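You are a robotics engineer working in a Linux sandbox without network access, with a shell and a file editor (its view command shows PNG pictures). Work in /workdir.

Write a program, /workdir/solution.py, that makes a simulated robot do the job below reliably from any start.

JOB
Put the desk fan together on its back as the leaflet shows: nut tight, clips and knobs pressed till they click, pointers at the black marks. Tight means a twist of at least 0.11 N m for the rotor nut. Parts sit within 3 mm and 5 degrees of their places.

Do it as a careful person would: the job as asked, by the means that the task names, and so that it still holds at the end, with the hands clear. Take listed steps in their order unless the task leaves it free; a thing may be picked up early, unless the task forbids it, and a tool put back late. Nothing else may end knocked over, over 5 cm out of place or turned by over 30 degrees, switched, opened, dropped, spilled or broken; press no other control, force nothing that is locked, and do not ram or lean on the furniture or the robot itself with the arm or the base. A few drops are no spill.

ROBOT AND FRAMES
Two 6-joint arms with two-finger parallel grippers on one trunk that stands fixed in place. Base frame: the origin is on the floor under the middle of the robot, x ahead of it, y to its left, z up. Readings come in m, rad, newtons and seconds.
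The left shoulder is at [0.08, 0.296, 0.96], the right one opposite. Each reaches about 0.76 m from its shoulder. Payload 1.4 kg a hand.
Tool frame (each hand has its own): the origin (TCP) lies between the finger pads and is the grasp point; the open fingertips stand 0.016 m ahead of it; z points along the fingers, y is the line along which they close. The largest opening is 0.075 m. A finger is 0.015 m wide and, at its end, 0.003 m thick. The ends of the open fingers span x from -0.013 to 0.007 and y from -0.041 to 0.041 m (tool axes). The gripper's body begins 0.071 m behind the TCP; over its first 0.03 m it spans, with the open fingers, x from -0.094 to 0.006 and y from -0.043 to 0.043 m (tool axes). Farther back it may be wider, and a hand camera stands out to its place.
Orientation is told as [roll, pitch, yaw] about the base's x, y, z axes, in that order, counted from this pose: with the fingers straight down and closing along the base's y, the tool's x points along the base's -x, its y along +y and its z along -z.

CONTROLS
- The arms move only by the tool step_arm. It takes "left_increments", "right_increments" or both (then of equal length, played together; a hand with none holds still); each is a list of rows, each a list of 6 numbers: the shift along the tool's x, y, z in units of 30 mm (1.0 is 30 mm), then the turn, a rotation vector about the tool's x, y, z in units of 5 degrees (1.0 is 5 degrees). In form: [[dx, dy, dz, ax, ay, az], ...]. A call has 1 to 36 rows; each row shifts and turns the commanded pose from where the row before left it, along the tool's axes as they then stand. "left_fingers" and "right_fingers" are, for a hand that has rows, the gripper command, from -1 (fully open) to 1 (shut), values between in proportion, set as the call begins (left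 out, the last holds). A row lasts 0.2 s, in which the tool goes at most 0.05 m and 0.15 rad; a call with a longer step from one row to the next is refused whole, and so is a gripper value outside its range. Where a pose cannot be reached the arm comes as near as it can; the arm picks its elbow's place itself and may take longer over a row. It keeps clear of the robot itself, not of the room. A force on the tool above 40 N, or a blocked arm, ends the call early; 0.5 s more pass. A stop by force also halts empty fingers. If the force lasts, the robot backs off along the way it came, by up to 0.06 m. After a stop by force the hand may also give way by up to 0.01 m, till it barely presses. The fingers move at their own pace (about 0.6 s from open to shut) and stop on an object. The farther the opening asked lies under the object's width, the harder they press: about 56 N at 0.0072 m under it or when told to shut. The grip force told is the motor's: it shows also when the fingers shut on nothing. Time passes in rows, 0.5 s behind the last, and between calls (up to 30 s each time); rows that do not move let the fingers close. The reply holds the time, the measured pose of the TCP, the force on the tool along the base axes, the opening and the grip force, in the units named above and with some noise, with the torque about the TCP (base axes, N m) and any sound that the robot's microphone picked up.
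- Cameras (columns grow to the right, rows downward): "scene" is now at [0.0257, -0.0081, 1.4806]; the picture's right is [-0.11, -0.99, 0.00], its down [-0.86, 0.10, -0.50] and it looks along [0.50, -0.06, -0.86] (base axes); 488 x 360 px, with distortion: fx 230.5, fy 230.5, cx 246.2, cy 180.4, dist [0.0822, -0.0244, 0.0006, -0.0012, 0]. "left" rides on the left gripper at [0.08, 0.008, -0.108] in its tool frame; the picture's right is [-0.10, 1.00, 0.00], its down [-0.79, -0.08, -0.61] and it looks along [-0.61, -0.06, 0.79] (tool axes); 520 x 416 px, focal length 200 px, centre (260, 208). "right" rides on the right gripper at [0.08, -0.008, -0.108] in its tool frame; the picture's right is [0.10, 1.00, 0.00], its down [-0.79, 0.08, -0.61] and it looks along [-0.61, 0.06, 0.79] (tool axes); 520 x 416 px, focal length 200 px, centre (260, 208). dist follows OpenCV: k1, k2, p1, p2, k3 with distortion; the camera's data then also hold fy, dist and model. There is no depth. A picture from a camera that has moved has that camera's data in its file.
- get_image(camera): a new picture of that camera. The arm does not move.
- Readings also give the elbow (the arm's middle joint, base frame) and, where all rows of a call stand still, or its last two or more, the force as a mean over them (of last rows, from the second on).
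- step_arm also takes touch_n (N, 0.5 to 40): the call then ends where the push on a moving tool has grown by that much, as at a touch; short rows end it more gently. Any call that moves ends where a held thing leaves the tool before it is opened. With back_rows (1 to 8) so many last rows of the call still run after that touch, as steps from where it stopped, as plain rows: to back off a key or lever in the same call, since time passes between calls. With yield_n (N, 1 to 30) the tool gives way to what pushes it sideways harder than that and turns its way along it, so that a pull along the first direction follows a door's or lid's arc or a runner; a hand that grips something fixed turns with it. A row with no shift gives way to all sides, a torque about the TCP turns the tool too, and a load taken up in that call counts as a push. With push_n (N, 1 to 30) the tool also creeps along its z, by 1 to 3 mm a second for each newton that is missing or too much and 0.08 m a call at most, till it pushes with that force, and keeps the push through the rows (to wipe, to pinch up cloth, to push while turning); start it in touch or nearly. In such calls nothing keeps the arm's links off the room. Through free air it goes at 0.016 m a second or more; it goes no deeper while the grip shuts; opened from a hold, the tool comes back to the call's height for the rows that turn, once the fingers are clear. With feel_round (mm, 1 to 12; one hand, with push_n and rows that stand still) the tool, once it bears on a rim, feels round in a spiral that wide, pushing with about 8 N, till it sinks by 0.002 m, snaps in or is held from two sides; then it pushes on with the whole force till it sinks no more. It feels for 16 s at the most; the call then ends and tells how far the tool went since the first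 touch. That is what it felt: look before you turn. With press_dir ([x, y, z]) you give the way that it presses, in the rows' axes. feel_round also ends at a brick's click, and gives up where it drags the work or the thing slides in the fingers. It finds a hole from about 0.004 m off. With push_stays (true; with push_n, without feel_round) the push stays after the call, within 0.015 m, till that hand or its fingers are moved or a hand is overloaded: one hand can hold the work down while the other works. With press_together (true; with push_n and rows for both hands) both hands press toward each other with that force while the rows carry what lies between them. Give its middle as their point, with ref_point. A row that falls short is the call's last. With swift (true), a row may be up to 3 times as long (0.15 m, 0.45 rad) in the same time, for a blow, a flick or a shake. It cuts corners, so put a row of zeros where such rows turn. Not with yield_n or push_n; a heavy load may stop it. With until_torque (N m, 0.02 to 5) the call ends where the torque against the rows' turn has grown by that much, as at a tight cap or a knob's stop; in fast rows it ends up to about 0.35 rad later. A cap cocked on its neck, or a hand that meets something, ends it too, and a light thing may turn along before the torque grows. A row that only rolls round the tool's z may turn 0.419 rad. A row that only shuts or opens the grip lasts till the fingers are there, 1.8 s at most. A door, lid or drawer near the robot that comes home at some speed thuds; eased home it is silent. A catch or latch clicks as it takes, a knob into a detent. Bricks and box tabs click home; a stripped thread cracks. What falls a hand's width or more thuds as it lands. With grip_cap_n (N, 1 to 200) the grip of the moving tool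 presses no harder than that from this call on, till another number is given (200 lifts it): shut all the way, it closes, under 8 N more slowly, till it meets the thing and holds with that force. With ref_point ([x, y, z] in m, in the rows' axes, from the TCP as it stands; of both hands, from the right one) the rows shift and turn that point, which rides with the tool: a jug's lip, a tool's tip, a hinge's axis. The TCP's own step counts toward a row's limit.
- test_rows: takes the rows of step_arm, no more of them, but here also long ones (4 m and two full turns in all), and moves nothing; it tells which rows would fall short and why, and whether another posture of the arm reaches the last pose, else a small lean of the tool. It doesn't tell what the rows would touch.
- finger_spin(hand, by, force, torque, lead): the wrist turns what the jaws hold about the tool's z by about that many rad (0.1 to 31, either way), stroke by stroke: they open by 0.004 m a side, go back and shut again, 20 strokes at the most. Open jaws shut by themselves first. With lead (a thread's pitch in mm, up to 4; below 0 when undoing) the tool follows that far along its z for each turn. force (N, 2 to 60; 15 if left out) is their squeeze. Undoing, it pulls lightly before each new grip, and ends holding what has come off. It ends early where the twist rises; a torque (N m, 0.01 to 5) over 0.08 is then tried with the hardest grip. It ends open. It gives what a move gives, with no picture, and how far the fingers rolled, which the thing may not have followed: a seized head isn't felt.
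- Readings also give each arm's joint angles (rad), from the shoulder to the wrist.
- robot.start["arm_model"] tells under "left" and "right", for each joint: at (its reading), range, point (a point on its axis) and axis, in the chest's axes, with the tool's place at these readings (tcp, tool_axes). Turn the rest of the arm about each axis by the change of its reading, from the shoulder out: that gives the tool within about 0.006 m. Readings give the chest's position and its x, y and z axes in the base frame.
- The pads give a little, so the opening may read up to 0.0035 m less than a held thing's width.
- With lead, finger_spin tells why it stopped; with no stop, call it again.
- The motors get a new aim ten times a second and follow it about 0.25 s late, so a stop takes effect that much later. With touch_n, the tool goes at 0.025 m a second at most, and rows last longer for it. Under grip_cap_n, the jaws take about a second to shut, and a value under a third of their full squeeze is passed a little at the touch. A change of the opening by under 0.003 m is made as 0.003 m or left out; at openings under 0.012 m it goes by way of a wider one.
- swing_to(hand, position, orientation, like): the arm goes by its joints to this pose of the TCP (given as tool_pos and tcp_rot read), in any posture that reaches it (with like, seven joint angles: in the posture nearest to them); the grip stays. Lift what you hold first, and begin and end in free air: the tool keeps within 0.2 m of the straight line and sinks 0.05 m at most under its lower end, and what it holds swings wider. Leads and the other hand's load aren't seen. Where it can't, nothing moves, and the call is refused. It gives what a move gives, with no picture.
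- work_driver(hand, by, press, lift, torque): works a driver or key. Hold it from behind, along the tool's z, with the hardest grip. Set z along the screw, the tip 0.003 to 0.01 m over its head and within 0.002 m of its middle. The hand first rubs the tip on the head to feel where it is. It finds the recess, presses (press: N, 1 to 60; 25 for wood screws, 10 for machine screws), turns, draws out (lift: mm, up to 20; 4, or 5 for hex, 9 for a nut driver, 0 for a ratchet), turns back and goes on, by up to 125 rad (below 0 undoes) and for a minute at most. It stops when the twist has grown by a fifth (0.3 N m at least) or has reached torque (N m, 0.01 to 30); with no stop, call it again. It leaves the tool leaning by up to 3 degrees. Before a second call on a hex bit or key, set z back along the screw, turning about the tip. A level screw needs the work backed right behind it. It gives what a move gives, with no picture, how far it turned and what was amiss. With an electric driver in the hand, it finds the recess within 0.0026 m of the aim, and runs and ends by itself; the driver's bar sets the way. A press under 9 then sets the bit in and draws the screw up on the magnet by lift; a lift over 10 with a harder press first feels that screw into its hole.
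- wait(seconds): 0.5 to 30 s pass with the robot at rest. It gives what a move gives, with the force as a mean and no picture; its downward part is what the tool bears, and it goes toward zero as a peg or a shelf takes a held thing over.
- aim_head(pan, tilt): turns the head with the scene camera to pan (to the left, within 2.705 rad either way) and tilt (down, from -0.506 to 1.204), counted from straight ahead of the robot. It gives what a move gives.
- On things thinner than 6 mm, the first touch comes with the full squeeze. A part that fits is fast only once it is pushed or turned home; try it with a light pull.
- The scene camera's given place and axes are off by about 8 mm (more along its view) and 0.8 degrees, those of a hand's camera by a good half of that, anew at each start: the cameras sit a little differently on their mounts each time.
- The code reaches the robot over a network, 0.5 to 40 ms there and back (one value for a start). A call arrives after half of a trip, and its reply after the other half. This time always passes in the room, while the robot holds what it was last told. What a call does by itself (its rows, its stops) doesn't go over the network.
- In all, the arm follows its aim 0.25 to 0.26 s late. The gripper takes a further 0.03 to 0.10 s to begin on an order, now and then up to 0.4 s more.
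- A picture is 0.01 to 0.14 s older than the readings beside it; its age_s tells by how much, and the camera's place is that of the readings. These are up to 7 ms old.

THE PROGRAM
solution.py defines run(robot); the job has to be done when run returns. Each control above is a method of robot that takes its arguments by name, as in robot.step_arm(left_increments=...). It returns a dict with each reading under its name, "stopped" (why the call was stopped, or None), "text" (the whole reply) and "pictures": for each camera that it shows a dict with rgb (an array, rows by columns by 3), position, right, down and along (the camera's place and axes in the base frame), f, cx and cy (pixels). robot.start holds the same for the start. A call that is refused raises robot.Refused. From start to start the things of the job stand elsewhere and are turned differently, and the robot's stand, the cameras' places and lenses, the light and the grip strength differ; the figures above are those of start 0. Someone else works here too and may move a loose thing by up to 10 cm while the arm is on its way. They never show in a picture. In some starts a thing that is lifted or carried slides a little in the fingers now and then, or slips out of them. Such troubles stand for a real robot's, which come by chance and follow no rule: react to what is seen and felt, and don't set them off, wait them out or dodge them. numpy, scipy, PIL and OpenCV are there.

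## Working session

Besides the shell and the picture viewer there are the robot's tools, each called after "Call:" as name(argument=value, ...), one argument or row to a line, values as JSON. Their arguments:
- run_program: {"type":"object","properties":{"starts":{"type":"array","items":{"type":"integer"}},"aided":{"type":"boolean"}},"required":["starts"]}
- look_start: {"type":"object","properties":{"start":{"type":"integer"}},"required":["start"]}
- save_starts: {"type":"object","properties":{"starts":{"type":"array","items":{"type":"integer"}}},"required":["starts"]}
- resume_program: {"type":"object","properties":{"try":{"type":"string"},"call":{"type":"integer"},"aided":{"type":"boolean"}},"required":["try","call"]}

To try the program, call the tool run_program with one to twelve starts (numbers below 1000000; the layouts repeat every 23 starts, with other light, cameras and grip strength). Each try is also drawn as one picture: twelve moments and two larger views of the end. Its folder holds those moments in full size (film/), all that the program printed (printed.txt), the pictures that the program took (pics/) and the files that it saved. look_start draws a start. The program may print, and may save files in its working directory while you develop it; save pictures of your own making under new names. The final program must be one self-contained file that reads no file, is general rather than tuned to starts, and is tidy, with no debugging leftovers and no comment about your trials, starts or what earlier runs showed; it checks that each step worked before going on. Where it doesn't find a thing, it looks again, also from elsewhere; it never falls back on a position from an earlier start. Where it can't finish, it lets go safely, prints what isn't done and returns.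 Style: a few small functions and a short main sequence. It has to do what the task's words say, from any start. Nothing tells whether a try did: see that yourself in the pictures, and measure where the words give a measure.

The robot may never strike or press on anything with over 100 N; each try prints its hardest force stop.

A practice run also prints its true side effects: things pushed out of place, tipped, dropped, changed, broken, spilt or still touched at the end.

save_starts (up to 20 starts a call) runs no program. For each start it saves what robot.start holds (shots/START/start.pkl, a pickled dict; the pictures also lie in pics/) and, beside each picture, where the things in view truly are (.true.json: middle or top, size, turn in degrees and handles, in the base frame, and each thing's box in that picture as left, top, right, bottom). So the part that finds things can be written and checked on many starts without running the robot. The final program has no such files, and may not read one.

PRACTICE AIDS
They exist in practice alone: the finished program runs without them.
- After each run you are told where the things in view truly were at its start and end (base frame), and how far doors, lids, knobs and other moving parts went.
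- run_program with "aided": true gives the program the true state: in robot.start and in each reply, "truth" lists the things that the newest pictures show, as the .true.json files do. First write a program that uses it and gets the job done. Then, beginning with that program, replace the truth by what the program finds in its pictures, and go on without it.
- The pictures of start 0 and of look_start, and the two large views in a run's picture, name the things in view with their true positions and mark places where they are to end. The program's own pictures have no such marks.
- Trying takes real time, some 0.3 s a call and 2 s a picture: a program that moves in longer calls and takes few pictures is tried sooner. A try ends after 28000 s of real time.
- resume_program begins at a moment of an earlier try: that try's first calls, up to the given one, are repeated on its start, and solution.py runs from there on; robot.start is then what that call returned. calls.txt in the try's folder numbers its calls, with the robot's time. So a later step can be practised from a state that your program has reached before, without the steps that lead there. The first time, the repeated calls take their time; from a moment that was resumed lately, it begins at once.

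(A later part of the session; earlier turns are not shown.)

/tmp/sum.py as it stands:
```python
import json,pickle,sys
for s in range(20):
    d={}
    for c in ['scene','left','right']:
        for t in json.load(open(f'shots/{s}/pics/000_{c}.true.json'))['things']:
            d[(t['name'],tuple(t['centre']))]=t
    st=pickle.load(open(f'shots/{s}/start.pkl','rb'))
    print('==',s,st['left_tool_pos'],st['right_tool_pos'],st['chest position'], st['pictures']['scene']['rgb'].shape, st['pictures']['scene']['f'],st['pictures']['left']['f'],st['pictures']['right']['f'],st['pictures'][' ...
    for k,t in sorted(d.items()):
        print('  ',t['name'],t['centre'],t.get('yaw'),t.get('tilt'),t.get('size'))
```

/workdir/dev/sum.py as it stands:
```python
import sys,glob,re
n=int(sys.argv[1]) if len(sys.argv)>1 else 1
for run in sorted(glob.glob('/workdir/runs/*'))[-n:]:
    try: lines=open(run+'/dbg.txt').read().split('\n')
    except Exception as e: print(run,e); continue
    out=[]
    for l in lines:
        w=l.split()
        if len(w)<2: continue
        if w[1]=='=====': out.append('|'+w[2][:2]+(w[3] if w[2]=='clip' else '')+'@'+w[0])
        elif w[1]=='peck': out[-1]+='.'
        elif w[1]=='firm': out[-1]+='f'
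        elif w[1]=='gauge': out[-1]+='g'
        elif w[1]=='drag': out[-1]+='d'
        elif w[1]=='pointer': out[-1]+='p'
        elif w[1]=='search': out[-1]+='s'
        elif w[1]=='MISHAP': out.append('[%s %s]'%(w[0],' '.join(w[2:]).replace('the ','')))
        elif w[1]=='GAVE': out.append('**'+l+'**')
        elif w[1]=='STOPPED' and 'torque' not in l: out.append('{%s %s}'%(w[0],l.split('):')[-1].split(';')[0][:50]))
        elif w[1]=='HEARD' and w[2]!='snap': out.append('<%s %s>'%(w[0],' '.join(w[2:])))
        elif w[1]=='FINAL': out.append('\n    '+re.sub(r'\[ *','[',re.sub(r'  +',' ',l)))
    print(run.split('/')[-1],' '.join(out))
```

Call:
run_program(
  starts=[10,14,23,24,25,26,27,28,29,30,31,32],
  aided=true,
)

```text
start 10: the program ran to its end; ended at 990 s after 572 calls; force stops 0; side effects: none; picture: runs/038_start10/film.png
truly, at the start (base frame, m): fan rotor middle [0.649, 0.211, 0.76], turned -90.0 degrees; front grille middle [0.645, -0.22, 0.758], turned -90.0 degrees; rotor nut middle [0.535, 0.15, 0.755], turned 180.0 degrees; grille clip middle [0.51, -0.15, 0.754], turned 180.0 degrees; grille clip middle [0.506, -0.292, 0.754], turned 151.0 degrees; grille clip middle [0.592, -0.388, 0.746], turned 60.0 degrees; grille clip middle [0.49, 0.21, 0.754], turned 180.0 degrees; speed knob middle [0.535, 0.275, 0.756], turned -55.0 degrees; timer knob middle [0.452, 0.295, 0.756], turned -154.0 degrees; room door lever middle [0.338, -0.684, 1.021], turned to -0.0 degrees (shut 0.0, open 40.0); yellow t-shirt middle [0.593, 0.46, 0.792], its own corners (two of the hem, then the upper outer ends) [[0.704, 0.485, 0.795], [0.701, 0.41, 0.789], [0.621, 0.393, 0.791], [0.624, 0.523, 0.792]], the middle of its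 top edge [0.705, 0.462, 0.791], 27% lying open; folded t-shirt middle [0.613, 0.452, 0.771], turned -89.0 degrees; folded t-shirt middle [0.611, 0.455, 0.75], turned -91.0 degrees
truly, at the end (base frame, m): fan rotor middle [0.531, 0.003, 0.782], turned -139.0 degrees; front grille middle [0.534, 0.004, 0.82], turned -55.0 degrees; rotor nut middle [0.534, 0.004, 0.802], turned -96.0 degrees; grille clip middle [0.609, -0.059, 0.822], turned -172.0 degrees; grille clip middle [0.47, -0.071, 0.822], turned -170.0 degrees; grille clip middle [0.458, 0.068, 0.822], turned 129.0 degrees; grille clip middle [0.597, 0.08, 0.822], turned -142.0 degrees; speed knob middle [0.478, 0.122, 0.824], turned 6.0 degrees; timer knob middle [0.568, 0.13, 0.824], turned 5.0 degrees; yellow t-shirt middle [0.593, 0.46, 0.792], its own corners (two of the hem, then the upper outer ends) [[0.704, 0.485, 0.795], [0.701, 0.41, 0.789], [0.621, 0.393, 0.791], [0.624, 0.523, 0.792]], the middle of its top edge [0.705, 0.462, 0.791], 27% lying open; folded t-shirt middle [0.613, 0.452, 0.771], turned -89.0 degrees; folded t-shirt middle [0.611, 0.455, 0.75], turned -91.0 degrees; desk fan case middle [0.531, 0.029, 0.786], turned 5.0 degrees
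truly, parts that move: room door lever turns from 0 (shut) to 40 (open) degrees: -0 at the start, -0 to -0 on the way, -0 at the end
Trying again: the clip isn't where it was.
Trying again: the clip isn't where it was.
Trying again: the clip isn't where it was.
Trying again: the clip isn't where it was.
done

start 14: the program ran to its end; ended at 845 s after 577 calls; force stops 0; side effects: none; picture: runs/038_start14/film.png
truly, at the start (base frame, m): fan rotor middle [0.649, 0.161, 0.76], turned -90.0 degrees; front grille middle [0.645, -0.27, 0.758], turned -90.0 degrees; rotor nut middle [0.535, 0.1, 0.755], turned 180.0 degrees; grille clip middle [0.51, -0.2, 0.754], turned 180.0 degrees; grille clip middle [0.495, -0.265, 0.754], turned 180.0 degrees; grille clip middle [0.472, -0.375, 0.751], turned -167.0 degrees; grille clip middle [0.49, 0.16, 0.754], turned 180.0 degrees; speed knob middle [0.535, 0.225, 0.756], turned -55.0 degrees; timer knob middle [0.475, 0.225, 0.756], turned -55.0 degrees; desk fan case middle [0.595, -0.05, 0.786], turned -90.0 degrees; drying board middle [0.595, -0.05, 0.744], turned -90.0 degrees; yellow t-shirt middle [0.593, 0.41, 0.792], its own corners (two of the hem, then the upper outer ends) [[0.704, 0.435, 0.795], [0.701, 0.36, 0.789], [0.621, 0.343, 0.791], [0.624, 0.473, 0.792]], the middle of its top edge [0.705, 0.412, 0.791], 27% lying open
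truly, at the end (base frame, m): fan rotor middle [0.519, -0.042, 0.782], turned -7.0 degrees; front grille middle [0.516, -0.041, 0.82], turned -58.0 degrees; rotor nut middle [0.516, -0.04, 0.802], turned -118.0 degrees; grille clip middle [0.444, 0.028, 0.822], turned -149.0 degrees; grille clip middle [0.588, -0.108, 0.822], turned -162.0 degrees; grille clip middle [0.448, -0.112, 0.822], turned -119.0 degrees; grille clip middle [0.584, 0.032, 0.822], turned 165.0 degrees; speed knob middle [0.467, 0.081, 0.824], turned 3.0 degrees; timer knob middle [0.557, 0.083, 0.824], turned 0.0 degrees; yellow t-shirt middle [0.593, 0.41, 0.792], its own corners (two of the hem, then the upper outer ends) [[0.704, 0.435, 0.795], [0.701, 0.36, 0.789], [0.621, 0.343, 0.791], [0.624, 0.473, 0.792]], the middle of its top edge [0.705, 0.412, 0.791], 27% lying open; folded t-shirt middle [0.613, 0.402, 0.771], turned -89.0 degrees; folded t-shirt middle [0.611, 0.405, 0.75], turned -91.0 degrees
truly, parts that move: room door lever turns from 0 (shut) to 40 (open) degrees: -0 at the start, -0 to -0 on the way, -0 at the end
done

start 23: the program ran to its end; ended at 792 s after 473 calls; force stops 0; side effects: none; picture: runs/038_start23/film.png
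truly, at the start (base frame, m): fan rotor middle [0.649, 0.261, 0.76], turned -90.0 degrees; front grille middle [0.645, -0.17, 0.758], turned -90.0 degrees; rotor nut middle [0.535, 0.2, 0.755], turned 180.0 degrees; grille clip middle [0.51, -0.1, 0.754], turned 180.0 degrees; grille clip middle [0.495, -0.165, 0.754], turned 180.0 degrees; grille clip middle [0.515, -0.271, 0.752], turned 2.0 degrees; grille clip middle [0.49, 0.26, 0.754], turned 180.0 degrees; speed knob middle [0.535, 0.325, 0.756], turned -55.0 degrees; timer knob middle [0.475, 0.325, 0.756], turned -55.0 degrees; room door lever middle [0.338, -0.634, 1.021], turned to -0.0 degrees (shut 0.0, open 40.0); desk fan case middle [0.595, 0.05, 0.786], turned -90.0 degrees; drying board middle [0.595, 0.05, 0.744], turned -90.0 degrees; yellow t-shirt middle [0.593, 0.51, 0.792], its own corners (two of the hem, then the upper outer ends) [[0.704, 0.535, 0.795], [0.701, 0.46, 0.789], [0.621, 0.443, 0.791], [0.624, 0.573, 0.792]], the middle of its top edge [0.705, 0.512, 0.791], 27% lying open
truly, at the end (base frame, m): fan rotor middle [0.528, 0.056, 0.782], turned -2.0 degrees; front grille middle [0.523, 0.057, 0.82], turned -61.0 degrees; rotor nut middle [0.524, 0.057, 0.802], turned -121.0 degrees; grille clip middle [0.455, 0.128, 0.822], turned -152.0 degrees; grille clip middle [0.593, -0.014, 0.822], turned -165.0 degrees; grille clip middle [0.453, -0.012, 0.822], turned 28.0 degrees; grille clip middle [0.595, 0.126, 0.822], turned 163.0 degrees; speed knob middle [0.481, 0.179, 0.824], turned 0.0 degrees; timer knob middle [0.571, 0.178, 0.824], turned -2.0 degrees; room door lever middle [0.338, -0.634, 1.021], turned to -0.0 degrees (shut 0.0, open 40.0); yellow t-shirt middle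 [0.593, 0.51, 0.792], its own corners (two of the hem, then the upper outer ends) [[0.704, 0.535, 0.795], [0.701, 0.46, 0.789], [0.621, 0.443, 0.791], [0.624, 0.573, 0.792]], the middle of its top edge [0.705, 0.512, 0.791], 27% lying open; desk fan case middle [0.524, 0.082, 0.786], turned -1.0 degrees; folded t-shirt middle [0.613, 0.502, 0.771], turned -89.0 degrees; folded t-shirt middle [0.611, 0.505, 0.75], turned -91.0 degrees
truly, parts that move: room door lever turns from 0 (shut) to 40 (open) degrees: -0 at the start, -0 to -0 on the way, -0 at the end
Trying again: the blue knob isn't where it was.
done

start 24: the program ran to its end; ended at 842 s after 527 calls; force stops 0; side effects: none; picture: runs/038_start24/film.png
truly, at the start (base frame, m): fan rotor middle [0.649, 0.161, 0.76], turned -90.0 degrees; front grille middle [0.645, -0.27, 0.758], turned -90.0 degrees; rotor nut middle [0.535, 0.1, 0.755], turned 180.0 degrees; grille clip middle [0.51, -0.2, 0.754], turned 180.0 degrees; grille clip middle [0.495, -0.265, 0.754], turned 180.0 degrees; grille clip middle [0.51, -0.33, 0.754], turned 180.0 degrees; grille clip middle [0.49, 0.16, 0.754], turned 180.0 degrees; speed knob middle [0.535, 0.225, 0.756], turned -55.0 degrees; timer knob middle [0.483, 0.241, 0.756], turned -122.0 degrees; room door lever middle [0.338, -0.734, 1.021], turned to -0.0 degrees (shut 0.0, open 40.0); yellow t-shirt middle [0.593, 0.41, 0.792], its own corners (two of the hem, then the upper outer ends) [[0.704, 0.435, 0.795], [0.701, 0.36, 0.789], [0.621, 0.343, 0.791], [0.624, 0.473, 0.792]], the middle of its top edge [0.705, 0.412, 0.791], 27% lying open; folded t-shirt middle [0.613, 0.402, 0.771], turned -89.0 degrees; folded t-shirt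 middle [0.611, 0.405, 0.75], turned -91.0 degrees; desk fan case middle [0.595, -0.05, 0.786], turned -90.0 degrees
truly, at the end (base frame, m): fan rotor middle [0.516, -0.037, 0.782], turned -145.0 degrees; front grille middle [0.52, -0.035, 0.82], turned -58.0 degrees; rotor nut middle [0.52, -0.035, 0.802], turned -57.0 degrees; grille clip middle [0.592, -0.103, 0.822], turned -176.0 degrees; grille clip middle [0.452, -0.107, 0.822], turned -162.0 degrees; grille clip middle [0.448, 0.033, 0.822], turned -134.0 degrees; grille clip middle [0.587, 0.037, 0.822], turned -178.0 degrees; speed knob middle [0.471, 0.085, 0.824], turned 2.0 degrees; timer knob middle [0.561, 0.088, 0.824], turned 2.0 degrees; yellow t-shirt middle [0.593, 0.41, 0.792], its own corners (two of the hem, then the upper outer ends) [[0.704, 0.435, 0.795], [0.701, 0.36, 0.789], [0.621, 0.343, 0.791], [0.624, 0.473, 0.792]], the middle of its top edge [0.705, 0.412, 0.791], 27% lying open; folded t-shirt middle [0.613, 0.402, 0.771], turned -89.0 degrees; folded t-shirt middle [0.611, 0.405, 0.75], turned -91.0 degrees
truly, parts that move: room door lever turns from 0 (shut) to 40 (open) degrees: -0 at the start, -0 to -0 on the way, -0 at the end
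done

start 25: the program ran to its end; ended at 876 s after 503 calls; force stops 0; side effects: none; picture: runs/038_start25/film.png
truly, at the start (base frame, m): fan rotor middle [0.649, 0.211, 0.76], turned -90.0 degrees; front grille middle [0.645, -0.22, 0.758], turned -90.0 degrees; rotor nut middle [0.535, 0.15, 0.755], turned 180.0 degrees; grille clip middle [0.51, -0.15, 0.754], turned 180.0 degrees; grille clip middle [0.495, -0.215, 0.754], turned 180.0 degrees; grille clip middle [0.604, -0.409, 0.746], turned -69.0 degrees; grille clip middle [0.49, 0.21, 0.754], turned 180.0 degrees; speed knob middle [0.535, 0.275, 0.756], turned -55.0 degrees; timer knob middle [0.475, 0.275, 0.756], turned -55.0 degrees; room door lever middle [0.338, -0.684, 1.021], turned to -0.0 degrees (shut 0.0, open 40.0); yellow t-shirt middle [0.593, 0.46, 0.792], its own corners (two of the hem, then the upper outer ends) [[0.704, 0.485, 0.795], [0.701, 0.41, 0.789], [0.621, 0.393, 0.791], [0.624, 0.523, 0.792]], the middle of its top edge [0.705, 0.462, 0.791], 27% lying open; folded t-shirt middle [0.613, 0.452, 0.771], turned -89.0 degrees; desk fan case middle [0.595, 0.0, 0.786], turned -90.0 degrees; folded t-shirt middle [0.611, 0.455, 0.75], turned -91.0 degrees; drying board middle [0.595, 0.0, 0.744], turned -90.0 degrees
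truly, at the end (base frame, m): fan rotor middle [0.528, 0.008, 0.782], turned -12.0 degrees; front grille middle [0.524, 0.009, 0.82], turned -60.0 degrees; rotor nut middle [0.524, 0.009, 0.802], turned -117.0 degrees; grille clip middle [0.595, -0.06, 0.822], turned -179.0 degrees; grille clip middle [0.455, -0.061, 0.822], turned -164.0 degrees; grille clip middle [0.454, 0.079, 0.822], turned -10.0 degrees; grille clip middle [0.594, 0.08, 0.822], turned 164.0 degrees; speed knob middle [0.479, 0.131, 0.824], turned 1.0 degrees; timer knob middle [0.569, 0.132, 0.824], turned -1.0 degrees; yellow t-shirt middle [0.593, 0.46, 0.792], its own corners (two of the hem, then the upper outer ends) [[0.704, 0.485, 0.795], [0.701, 0.41, 0.789], [0.621, 0.393, 0.791], [0.624, 0.523, 0.792]], the middle of its top edge [0.705, 0.462, 0.791], 27% lying open; folded t-shirt middle [0.613, 0.452, 0.771], turned -89.0 degrees; folded t-shirt middle [0.611, 0.455, 0.75], turned -91.0 degrees; desk fan case middle [0.524, 0.034, 0.786], turned 0.0 degrees
truly, parts that move: room door lever turns from 0 (shut) to 40 (open) degrees: -0 at the start, -0 to -0 on the way, -0 at the end
Trying again: the nut isn't in the fingers.
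done

start 26: the program ran to its end; ended at 801 s after 466 calls; force stops 0; side effects: none; picture: runs/038_start26/film.png
truly, at the start (base frame, m): fan rotor middle [0.649, 0.261, 0.76], turned -90.0 degrees; front grille middle [0.645, -0.17, 0.758], turned -90.0 degrees; rotor nut middle [0.535, 0.2, 0.755], turned 180.0 degrees; grille clip middle [0.51, -0.1, 0.754], turned 180.0 degrees; grille clip middle [0.504, -0.254, 0.754], turned 11.0 degrees; grille clip middle [0.52, -0.34, 0.746], turned 44.0 degrees; grille clip middle [0.49, 0.26, 0.754], turned 180.0 degrees; timer knob middle [0.438, 0.345, 0.753], turned -91.0 degrees; room door lever middle [0.338, -0.634, 1.021], turned to -0.0 degrees (shut 0.0, open 40.0); desk fan case middle [0.595, 0.05, 0.786], turned -90.0 degrees; drying board middle [0.595, 0.05, 0.744], turned -90.0 degrees; yellow t-shirt middle [0.593, 0.51, 0.792], its own corners (two of the hem, then the upper outer ends) [[0.704, 0.535, 0.795], [0.701, 0.46, 0.789], [0.621, 0.443, 0.791], [0.624, 0.573, 0.792]], the middle of its top edge [0.705, 0.512, 0.791], 27% lying open
truly, at the end (base frame, m): fan rotor middle [0.531, 0.057, 0.782], turned -1.0 degrees; front grille middle [0.527, 0.057, 0.82], turned -60.0 degrees; rotor nut middle [0.528, 0.057, 0.802], turned -105.0 degrees; grille clip middle [0.458, 0.128, 0.822], turned -152.0 degrees; grille clip middle [0.457, -0.012, 0.822], turned 40.0 degrees; grille clip middle [0.597, -0.013, 0.822], turned 72.0 degrees; grille clip middle [0.598, 0.127, 0.822], turned 179.0 degrees; speed knob middle [0.484, 0.18, 0.824], turned 1.0 degrees; timer knob middle [0.574, 0.179, 0.824], turned -1.0 degrees; room door lever middle [0.338, -0.634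, 1.021], turned to -0.0 degrees (shut 0.0, open 40.0); yellow t-shirt middle [0.593, 0.51, 0.792], its own corners (two of the hem, then the upper outer ends) [[0.704, 0.535, 0.795], [0.701, 0.46, 0.789], [0.621, 0.443, 0.791], [0.624, 0.573, 0.792]], the middle of its top edge [0.705, 0.512, 0.791], 27% lying open; desk fan case middle [0.528, 0.082, 0.786], turned -1.0 degrees; folded t-shirt middle [0.613, 0.502, 0.771], turned -89.0 degrees; folded t-shirt middle [0.611, 0.505, 0.75], turned -91.0 degrees
truly, parts that move: room door lever turns from 0 (shut) to 40 (open) degrees: -0 at the start, -0 to -0 on the way, -0 at the end
done

start 27: the program ran to its end; ended at 778 s after 468 calls; force stops 0; side effects: none; picture: runs/038_start27/film.png
truly, at the start (base frame, m): fan rotor middle [0.649, 0.161, 0.76], turned -90.0 degrees; front grille middle [0.645, -0.27, 0.758], turned -90.0 degrees; rotor nut middle [0.535, 0.1, 0.755], turned 180.0 degrees; grille clip middle [0.51, -0.2, 0.754], turned 180.0 degrees; grille clip middle [0.495, -0.265, 0.754], turned 180.0 degrees; grille clip middle [0.634, -0.428, 0.746], turned 140.0 degrees; grille clip middle [0.49, 0.16, 0.754], turned 180.0 degrees; speed knob middle [0.535, 0.225, 0.756], turned -55.0 degrees; timer knob middle [0.475, 0.225, 0.756], turned -55.0 degrees; desk fan case middle [0.595, -0.05, 0.786], turned -90.0 degrees; drying board middle [0.595, -0.05, 0.744], turned -90.0 degrees; yellow t-shirt middle [0.593, 0.41, 0.792], its own corners (two of the hem, then the upper outer ends) [[0.704, 0.435, 0.795], [0.701, 0.36, 0.789], [0.621, 0.343, 0.791], [0.624, 0.473, 0.792]], the middle of its top edge [0.705, 0.412, 0.791], 27% lying open
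truly, at the end (base frame, m): fan rotor middle [0.521, -0.045, 0.782], turned -81.0 degrees; front grille middle [0.521, -0.041, 0.82], turned -59.0 degrees; rotor nut middle [0.521, -0.041, 0.802], turned -103.0 degrees; grille clip middle [0.593, -0.11, 0.822], turned -178.0 degrees; grille clip middle [0.453, -0.112, 0.822], turned -164.0 degrees; grille clip middle [0.45, 0.028, 0.822], turned -176.0 degrees; grille clip middle [0.59, 0.03, 0.822], turned 167.0 degrees; speed knob middle [0.474, 0.08, 0.824], turned 0.0 degrees; timer knob middle [0.564, 0.082, 0.824], turned 0.0 degrees; yellow t-shirt middle [0.593, 0.41, 0.792], its own corners (two of the hem, then the upper outer ends) [[0.704, 0.435, 0.795], [0.701, 0.36, 0.789], [0.621, 0.343, 0.791], [0.624, 0.473, 0.792]], the middle of its top edge [0.705, 0.412, 0.791], 27% lying open; folded t-shirt middle [0.613, 0.402, 0.771], turned -89.0 degrees; folded t-shirt middle [0.611, 0.405, 0.75], turned -91.0 degrees
truly, parts that move: room door lever turns from 0 (shut) to 40 (open) degrees: -0 at the start, -0 to -0 on the way, -0 at the end
done

start 28: the program ran to its end; ended at 912 s after 517 calls; force stops 0; side effects: none; picture: runs/038_start28/film.png
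truly, at the start (base frame, m): fan rotor middle [0.649, 0.211, 0.76], turned -90.0 degrees; front grille middle [0.645, -0.22, 0.758], turned -90.0 degrees; rotor nut middle [0.535, 0.15, 0.755], turned 180.0 degrees; grille clip middle [0.51, -0.15, 0.754], turned 180.0 degrees; grille clip middle [0.495, -0.215, 0.754], turned 180.0 degrees; grille clip middle [0.488, -0.294, 0.754], turned 37.0 degrees; grille clip middle [0.49, 0.21, 0.754], turned 180.0 degrees; speed knob middle [0.535, 0.275, 0.756], turned -55.0 degrees; timer knob middle [0.474, 0.311, 0.756], turned -73.0 degrees; room door lever middle [0.338, -0.684, 1.021], turned to -0.0 degrees (shut 0.0, open 40.0); yellow t-shirt middle [0.593, 0.46, 0.792], its own corners (two of the hem, then the upper outer ends) [[0.704, 0.485, 0.795], [0.701, 0.41, 0.789], [0.621, 0.393, 0.791], [0.624, 0.523, 0.792]], the middle of its top edge [0.705, 0.462, 0.791], 27% lying open; folded t-shirt middle [0.613, 0.452, 0.771], turned -89.0 degrees; desk fan case middle [0.595, 0.0, 0.786], turned -90.0 degrees; folded t-shirt middle [0.611, 0.455, 0.75], turned -91.0 degrees; drying board middle [0.595, 0.0, 0.744], turned -90.0 degrees
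truly, at the end (base frame, m): fan rotor middle [0.523, 0.008, 0.782], turned -136.0 degrees; front grille middle [0.526, 0.01, 0.82], turned -60.0 degrees; rotor nut middle [0.526, 0.01, 0.802], turned -120.0 degrees; grille clip middle [0.457, 0.081, 0.822], turned -164.0 degrees; grille clip middle [0.596, -0.06, 0.822], turned -164.0 degrees; grille clip middle [0.456, -0.059, 0.822], turned 67.0 degrees; grille clip middle [0.597, 0.08, 0.822], turned 164.0 degrees; speed knob middle [0.483, 0.133, 0.824], turned 0.0 degrees; timer knob middle [0.573, 0.132, 0.824], turned -2.0 degrees; yellow t-shirt middle [0.593, 0.46, 0.792], its own corners (two of the hem, then the upper outer ends) [[0.704, 0.485, 0.795], [0.701, 0.41, 0.789], [0.621, 0.393, 0.791], [0.624, 0.523, 0.792]], the middle of its top edge [0.705, 0.462, 0.791], 27% lying open; folded t-shirt middle [0.613, 0.452, 0.771], turned -89.0 degrees; folded t-shirt middle [0.611, 0.455, 0.75], turned -91.0 degrees; desk fan case middle [0.527, 0.035, 0.786], turned -1.0 degrees
truly, parts that move: room door lever turns from 0 (shut) to 40 (open) degrees: -0 at the start, -0 to -0 on the way, -0 at the end
done

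start 29: the program ran to its end; ended at 820 s after 505 calls; force stops 0; side effects: none; picture: runs/038_start29/film.png
truly, at the start (base frame, m): fan rotor middle [0.649, 0.161, 0.76], turned -90.0 degrees; front grille middle [0.645, -0.27, 0.758], turned -90.0 degrees; rotor nut middle [0.535, 0.1, 0.755], turned -180.0 degrees; grille clip middle [0.51, -0.2, 0.754], turned -180.0 degrees; grille clip middle [0.495, -0.265, 0.754], turned -180.0 degrees; grille clip middle [0.687, -0.433, 0.746], turned 72.0 degrees; grille clip middle [0.49, 0.16, 0.754], turned -180.0 degrees; speed knob middle [0.536, 0.24, 0.756], turned -36.0 degrees; timer knob middle [0.475, 0.225, 0.756], turned -55.0 degrees; yellow t-shirt middle [0.593, 0.41, 0.792], its own corners (two of the hem, then the upper outer ends) [[0.703, 0.436, 0.795], [0.7, 0.36, 0.789], [0.621, 0.343, 0.791], [0.624, 0.473, 0.792]], the middle of its top edge [0.705, 0.412, 0.791], 27% lying open; desk fan case middle [0.595, -0.05, 0.786], turned -90.0 degrees; folded t-shirt middle [0.613, 0.402, 0.771], turned -89.0 degrees; drying board middle [0.595, -0.05, 0.744], turned -90.0 degrees; folded t-shirt middle [0.611, 0.405, 0.75], turned -91.0 degrees
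truly, at the end (base frame, m): fan rotor middle [0.524, -0.035, 0.782], turned -1.0 degrees; front grille middle [0.52, -0.034, 0.82], turned -56.0 degrees; rotor nut middle [0.52, -0.034, 0.802], turned -118.0 degrees; grille clip middle [0.594, -0.1, 0.822], turned -176.0 degrees; grille clip middle [0.455, -0.108, 0.822], turned -160.0 degrees; grille clip middle [0.446, 0.032, 0.822], turned 129.0 degrees; grille clip middle [0.586, 0.04, 0.822], turned -179.0 degrees; speed knob middle [0.468, 0.085, 0.824], turned 4.0 degrees; timer knob middle [0.558, 0.09, 0.824], turned 4.0 degrees; yellow t-shirt middle [0.593, 0.41, 0.792], its own corners (two of the hem, then the upper outer ends) [[0.703, 0.436, 0.795], [0.7, 0.36, 0.789], [0.621, 0.343, 0.791], [0.624, 0.473, 0.792]], the middle of its top edge [0.705, 0.412, 0.791], 27% lying open; folded t-shirt middle [0.613, 0.402, 0.771], turned -89.0 degrees; folded t-shirt middle [0.611, 0.405, 0.75], turned -91.0 degrees
truly, parts that move: room door lever turns from 0 (shut) to 40 (open) degrees: -0 at the start, -0 to -0 on the way, -0 at the end
Trying again: the clip isn't where it was.
done

start 30: the program ran to its end; ended at 851 s after 538 calls; force stops 0; side effects: none; picture: runs/038_start30/film.png
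truly, at the start (base frame, m): fan rotor middle [0.649, 0.161, 0.76], turned -90.0 degrees; front grille middle [0.645, -0.27, 0.758], turned -90.0 degrees; rotor nut middle [0.535, 0.1, 0.755], turned -180.0 degrees; grille clip middle [0.51, -0.2, 0.754], turned -180.0 degrees; grille clip middle [0.495, -0.265, 0.754], turned -180.0 degrees; grille clip middle [0.615, -0.436, 0.746], turned -77.0 degrees; grille clip middle [0.49, 0.16, 0.754], turned -180.0 degrees; speed knob middle [0.535, 0.225, 0.756], turned -55.0 degrees; timer knob middle [0.475, 0.225, 0.756], turned -55.0 degrees; desk fan case middle [0.595, -0.05, 0.786], turned -90.0 degrees; drying board middle [0.595, -0.05, 0.744], turned -90.0 degrees; yellow t-shirt middle [0.593, 0.41, 0.792], its own corners (two of the hem, then the upper outer ends) [[0.703, 0.436, 0.795], [0.7, 0.36, 0.789], [0.621, 0.343, 0.791], [0.624, 0.473, 0.792]], the middle of its top edge [0.705, 0.412, 0.791], 27% lying open
truly, at the end (base frame, m): fan rotor middle [0.513, -0.035, 0.782], turned -76.0 degrees; front grille middle [0.512, -0.031, 0.82], turned -53.0 degrees; rotor nut middle [0.513, -0.031, 0.802], turned -98.0 degrees; grille clip middle [0.451, -0.108, 0.822], turned -169.0 degrees; grille clip middle [0.59, -0.093, 0.822], turned -158.0 degrees; grille clip middle [0.436, 0.031, 0.822], turned -25.0 degrees; grille clip middle [0.575, 0.046, 0.822], turned 172.0 degrees; speed knob middle [0.455, 0.085, 0.824], turned 6.0 degrees; timer knob middle [0.545, 0.095, 0.824], turned 5.0 degrees; yellow t-shirt middle [0.593, 0.41, 0.792], its own corners (two of the hem, then the upper outer ends) [[0.703, 0.436, 0.795], [0.7, 0.36, 0.789], [0.621, 0.343, 0.791], [0.624, 0.473, 0.792]], the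 middle of its top edge [0.705, 0.412, 0.791], 27% lying open; folded t-shirt middle [0.613, 0.402, 0.771], turned -89.0 degrees; folded t-shirt middle [0.611, 0.405, 0.75], turned -91.0 degrees; desk fan case middle [0.51, -0.006, 0.786], turned 6.0 degrees
truly, parts that move: room door lever turns from 0 (shut) to 40 (open) degrees: -0 at the start, -0 to -0 on the way, -0 at the end
Trying again: the clip isn't where it was.
Trying again: the clip isn't where it was.
done

start 31: the program ran to its end; ended at 1434 s after 1287 calls; force stops 0; side effects: none; picture: runs/038_start31/film.png
truly, at the start (base frame, m): fan rotor middle [0.649, 0.161, 0.76], turned -90.0 degrees; front grille middle [0.645, -0.27, 0.758], turned -90.0 degrees; rotor nut middle [0.535, 0.1, 0.755], turned 180.0 degrees; grille clip middle [0.51, -0.2, 0.754], turned 180.0 degrees; grille clip middle [0.495, -0.265, 0.754], turned 180.0 degrees; grille clip middle [0.576, -0.44, 0.746], turned 76.0 degrees; grille clip middle [0.49, 0.16, 0.754], turned 180.0 degrees; speed knob middle [0.53, 0.234, 0.756], turned 91.0 degrees; timer knob middle [0.475, 0.225, 0.756], turned -55.0 degrees; room door lever middle [0.338, -0.734, 1.021], turned to -0.0 degrees (shut 0.0, open 40.0); yellow t-shirt middle [0.593, 0.41, 0.792], its own corners (two of the hem, then the upper outer ends) [[0.704, 0.435, 0.795], [0.701, 0.36, 0.789], [0.621, 0.343, 0.791], [0.624, 0.473, 0.792]], the middle of its top edge [0.705, 0.412, 0.791], 27% lying open
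truly, at the end (base frame, m): fan rotor middle [0.532, -0.046, 0.782], turned 1.0 degrees; front grille middle [0.529, -0.046, 0.82], turned -59.0 degrees; rotor nut middle [0.529, -0.045, 0.802], turned -105.0 degrees; grille clip middle [0.476, -0.215, 0.754], turned -180.0 degrees; grille clip middle [0.475, -0.276, 0.754], turned -177.0 degrees; grille clip middle [0.564, -0.188, 0.754], turned 106.0 degrees; grille clip middle [0.598, 0.026, 0.822], turned 168.0 degrees; speed knob middle [0.53, 0.234, 0.756], turned 91.0 degrees; timer knob middle [0.475, 0.225, 0.756], turned -55.0 degrees; yellow t-shirt middle [0.593, 0.41, 0.792], its own corners (two of the hem, then the upper outer ends) [[0.704, 0.435, 0.795], [0.701, 0.36, 0.789], [0.621, 0.343, 0.791], [0.624, 0.473, 0.792]], the middle of its top edge [0.705, 0.412, 0.791], 27% lying open; folded t-shirt middle [0.613, 0.402, 0.771], turned -89.0 degrees; folded t-shirt middle [0.611, 0.405, 0.75], turned -91.0 degrees
truly, parts that move: room door lever turns from 0 (shut) to 40 (open) degrees: -0 at the start, -0 to -0 on the way, -0 at the end
Trying again: the case isn't where it was.
Trying again: the clip doesn't go on.
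Trying again: the clip doesn't go on.
Trying again: the clip doesn't go on.
Trying again: the clip doesn't go on.
Trying again: the clip doesn't go on.
Trying again: the clip doesn't go on.
STOPPED at clip 1 it failed too often

start 32: the program ran to its end; ended at 943 s after 547 calls; force stops 0; side effects: none; picture: runs/038_start32/film.png
truly, at the start (base frame, m): fan rotor middle [0.649, 0.211, 0.76], turned -90.0 degrees; front grille middle [0.645, -0.22, 0.758], turned -90.0 degrees; rotor nut middle [0.535, 0.15, 0.755], turned 180.0 degrees; grille clip middle [0.51, -0.15, 0.754], turned 180.0 degrees; grille clip middle [0.472, -0.285, 0.754], turned 2.0 degrees; grille clip middle [0.601, -0.362, 0.746], turned 42.0 degrees; grille clip middle [0.49, 0.21, 0.754], turned 180.0 degrees; speed knob middle [0.535, 0.275, 0.756], turned -55.0 degrees; timer knob middle [0.475, 0.275, 0.756], turned -55.0 degrees; room door lever middle [0.338, -0.684, 1.021], turned to -0.0 degrees (shut 0.0, open 40.0); yellow t-shirt middle [0.593, 0.46, 0.792], its own corners (two of the hem, then the upper outer ends) [[0.704, 0.485, 0.795], [0.701, 0.41, 0.789], [0.621, 0.393, 0.791], [0.624, 0.523, 0.792]], the middle of its top edge [0.705, 0.462, 0.791], 27% lying open
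truly, at the end (base frame, m): fan rotor middle [0.525, 0.008, 0.782], turned -15.0 degrees; front grille middle [0.521, 0.01, 0.82], turned -62.0 degrees; rotor nut middle [0.521, 0.01, 0.802], turned -120.0 degrees; grille clip middle [0.589, -0.063, 0.822], turned 180.0 degrees; grille clip middle [0.449, -0.058, 0.822], turned 32.0 degrees; grille clip middle [0.454, 0.082, 0.822], turned 85.0 degrees; grille clip middle [0.594, 0.077, 0.822], turned -152.0 degrees; speed knob middle [0.48, 0.133, 0.824], turned -1.0 degrees; timer knob middle [0.57, 0.13, 0.824], turned -4.0 degrees; yellow t-shirt middle [0.593, 0.46, 0.792], its own corners (two of the hem, then the upper outer ends) [[0.704, 0.485, 0.795], [0.701, 0.41, 0.789], [0.621, 0.393, 0.791], [0.624, 0.523, 0.792]], the middle of its top edge [0.705, 0.462, 0.791], 27% lying open; folded t-shirt middle [0.613, 0.452, 0.771], turned -89.0 degrees; folded t-shirt middle [0.611, 0.455, 0.75], turned -91.0 degrees; desk fan case middle [0.522, 0.035, 0.786], turned -2.0 degrees
truly, parts that move: room door lever turns from 0 (shut) to 40 (open) degrees: -0 at the start, -0 to -0 on the way, -0 at the end
Trying again: the rotor isn't where it was.
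Trying again: the clip isn't where it was.
Trying again: the clip isn't where it was.
done
```

```bash
cd /workdir && python dev/sum.py 12 | cut -c1-700; grep -A22 "== clip 1" runs/038_start31/dbg.txt | cut -c1-200
```

```text
038_start10 |su@0 |ro@21d. |nu@59g. |gr@270dd. |cl1@324.f |cl2@352. |cl3@376 [380 clip isn't where it was].f |cl4@410ss [420 clip isn't where it was]s [429 clip isn't where it was] [437 clip isn't where it was].f |bl@467.f |bl@497pp |or@510.f |or@532pppp 
    572 FINAL ro:[-1 2 0] t0 y-144 nu:[0 -1 1] t0 y-101 gr:[0 -1 0] t0 y-60 cl:[0 0 0] t0 y-147 cl:[1 -1 0] t0 y-175 cl:[1 0 0] t0 y-177 cl:[0 -1 0] t0 y124 bl:[0 0 0] t0 y1 or:[0 -1 0] t0 y0
038_start14 |su@0 |ro@21d. |nu@66g. |gr@249d. |cl1@288.f.f.fg.f |cl2@357.f. |cl3@403.f |cl4@429.f..g. |bl@497. |bl@521pp |or@534.f |or@560pp 
    577 FINAL ro: nu: gr: cl: cl: cl: cl: bl: or:
038_start23 |su@0 |ro@21d. |nu@61g. |gr@238d. |cl1@275. {300  the arm was blocked} |cl2@304.f. |cl3@340.f |cl4@366. {389  the arm was blocked} |bl@393 [402 blue knob isn't where it was]. |bl@430p |or@432. |or@456pp 
    473 FINAL ro:[-1 -4 0] t0 y-1 nu:[0 0 1] t0 y-120 gr:[0 1 0] t0 y-60 cl:[0 0 0] t0 y164 cl:[0 -1 0] t0 y29 cl:[0 -1 0] t0 y-164 cl:[0 0 0] t0 y-151 bl:[-1 0 0] t0 y1 or:[-1 0 0] t0 y-1
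038_start24 |su@0 |ro@21d. |nu@66g. |gr@270dd.f.f |cl1@339. {364  the arm was blocked} |cl2@368. |cl3@392.f |cl4@414.f |bl@440. |bl@464pp |or@477. |or@499ppp 
    527 FINAL ro: nu: gr: cl: cl: cl: cl: bl: or:
038_start25 |su@0 |ro@21d. |nu@61g. [122 nut isn't in fingers] |gr@260dd. |cl1@314. |cl2@340. |cl3@364.f |cl4@386. |bl@408.f |bl@436pp |or@449.f.f |or@487pp 
    503 FINAL ro:[-1 -4 0] t0 y-12 nu:[0 0 1] t0 y-117 gr:[0 0 0] t0 y-60 cl:[1 0 0] t0 y164 cl:[0 -1 0] t0 y-164 cl:[1 -1 0] t0 y-179 cl:[0 0 0] t0 y-10 bl:[-1 0 0] t0 y1 or:[1 0 0] t0 y-1
038_start26 |su@0 |ro@21d. |nu@61g. |gr@240d. |cl1@279. |cl2@307.f |cl3@335. {358  the arm was blocked} |cl4@362. |bl@384. |bl@408p |or@410. |or@438ppp 
    466 FINAL ro:[0 -3 0] t0 y0 nu:[0 0 1] t0 y-104 gr:[0 1 0] t0 y-59 cl:[1 1 0] t0 y-180 cl:[0 -1 0] t0 y41 cl:[1 -1 0] t0 y73 cl:[0 1 0] t0 y-151 bl:[0 1 0] t0 y2 or:[0 1 0] t0 y0
038_start27 |su@0 |ro@21d. |nu@66g. |gr@249d. |cl1@289. {310  the arm was blocked (hand on something outside)} |cl2@314. |cl3@342. |cl4@364. |bl@390. |bl@414pp |or@427.f |or@451pp 
    468 FINAL ro: nu: gr: cl: cl: cl: cl: bl: or:
038_start28 |su@0 |ro@21d. |nu@62g. |gr@284dd. |cl1@339. |cl2@363. |cl3@387.f |cl4@411. |bl@433. |bl@461pp |or@474. |or@500pp 
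    517 FINAL ro:[-2 4 0] t0 y-135 nu:[0 1 1] t0 y-119 gr:[0 1 0] t0 y-59 cl:[1 1 0] t0 y165 cl:[0 -1 0] t0 y68 cl:[1 -1 0] t0 y-163 cl:[0 1 0] t0 y-163 bl:[0 1 0] t0 y1 or:[0 1 0] t0 y-1
038_start29 |su@0 |ro@21d. |nu@65g. |gr@269d. |cl1@309.f |cl2@335. |cl3@359.f |cl4@385 [389 clip isn't where it was].f. {428  the arm was blocked} |bl@432. |bl@460p |or@462.f |or@488pp 
    505 FINAL ro: nu: gr: cl: cl: cl: cl: bl: or:
038_start30 |su@0 |ro@21d. |nu@65g. |gr@280d.f |cl1@321.f. |cl2@362 [371 clip isn't where it was]. |cl3@395.f |cl4@417 [421 clip isn't where it was]ss. |bl@454. |bl@482pp |or@495. |or@521pp 
    538 FINAL ro:[-4 0 0] t0 y-82 nu:[0 0 1] t0 y-104 gr:[0 1 0] t0 y-59 cl:[0 0 0] t0 y166 cl:[0 -1 0] t0 y-175 cl:[0 0 0] t0 y-164 cl:[0 0 0] t0 y-31 bl:[-1 0 0] t0 y0 or:[-1 0 0] t0 y-1
038_start31 |su@0 |ro@21d. |nu@65g. |gr@265d. |cl1@304.f.f.f {351  the arm was blocked} {353  the arm was blocked} {355  the arm was blocked} {364  the arm was blocked} {366  the arm was blocked} {368  the arm was blocked} {377  the arm was blocked} {379  the arm was blocked} {381  the arm was blocked} [387 case isn't where it was]..f. {434  the arm was blocked}fg.f. {467  the arm was blocked}f.fg. {504  the arm was blocked}f..f [527 clip doesn't go on]... {582  the arm was blocked}fg..f.g.f. {653  the arm was blocked}f. {664  the arm was blocked}f [667 clip doesn't go on]..f. {724  the arm was blocked}fg.f.f. {773  the arm was blocked}fg.f. {810  the arm was blocked}f.f [825 clip doesn't go
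    1287 FINAL ro: nu: gr: cl: cl: cl: cl: bl: or:
038_start32 |su@0 |ro@21d [40 rotor isn't where it was]. |nu@70g. |gr@257dd. |cl1@312.f |cl2@338.f |cl3@364 [368 clip isn't where it was] [376 clip isn't where it was].f |cl4@406ss.f.f. |bl@459.f. |bl@491pp |or@504. |or@530pp 
    547 FINAL ro:[-2 -4 0] t0 y-13 nu:[0 0 1] t0 y-118 gr:[0 0 0] t0 y-60 cl:[-1 0 0] t0 y-150 cl:[0 0 0] t0 y34 cl:[-1 0 0] t0 y-178 cl:[0 0 0] t0 y87 bl:[-1 0 0] t0 y1 or:[-1 0 0] t0 y-2
304 ===== clip 1
309 pick clip left 2.38 [489.2 159.4 746.2   0.   -0.   -0. ] [ 0. 36.]
311   refit True 56 0.86 [ 0.8  2.5 -0.5 -0.   0.   0. ]
313   gap 0.0297 [0.1 0.3 3. ] [-1.8  2.  -0.9]
316   hold False True 35 35 1.0 [ 1.  -0.2  0.7 -0.   0.3  0. ]
318   hold False True 31 31 0.91 [-0.1 -0.1  0.1  0.   0.1 -0. ]
320   hover [ 0.2 -2.5 16.4]
322   hover [ 0.6 -1.3 13.7]
324   hover [ 0.3 -1.1 13.1]
327   peck 0 [-0.1 -1.5 -1.8] [ 3.8 -1.5  4.9] TRUE [2 1 0] t1 y165
329   firm 0 [-0.6 -0.9 -2.7] [-0.6  0.4 10.2] TRUE [ 1  1 -1] t1 y165
332   hover [2.3 2.9 5.3]
334   hover [0.4 0.1 8.8]
337   peck 1 [-0.8  0.5 -1.2] [-4.3  1.4  2.5] TRUE [-1  1 -1] t1 y164
339   firm 1 [-0.1  0.4 -1.8] [ 2.6 -1.  10.3] TRUE [ 0  0 -2] t1 y164
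343   hover [-0.6  0.7  6.4]
346   peck 2 [-1.  -0.8 -2.5] [-1.7  0.3  3.7] TRUE [ 0  1 -2] t1 y165
349   firm 2 [-1.1 -1.3 -8.6] [ 3.2 -1.3  8.5] TRUE [-1  0 -7] t0 y164
351 STOPPED stopped in row 3 (left hand): the arm was blocked; the commanded pose is now the measured one
353 STOPPED stopped in row 6 (left hand): the arm was blocked; the commanded pose is now the measured one
355 STOPPED stopped in row 6 (left hand): the arm was blocked; the commanded pose is now the measured one
356   pressed  [ 2.  -1.7  2. ] TRUE [0 0 0] t0 y165
360   examine True 55 0.85 [-0.1  0.1  0.1  0.  -0.   4.2] TRUE [0 0 0] t0 y165
```

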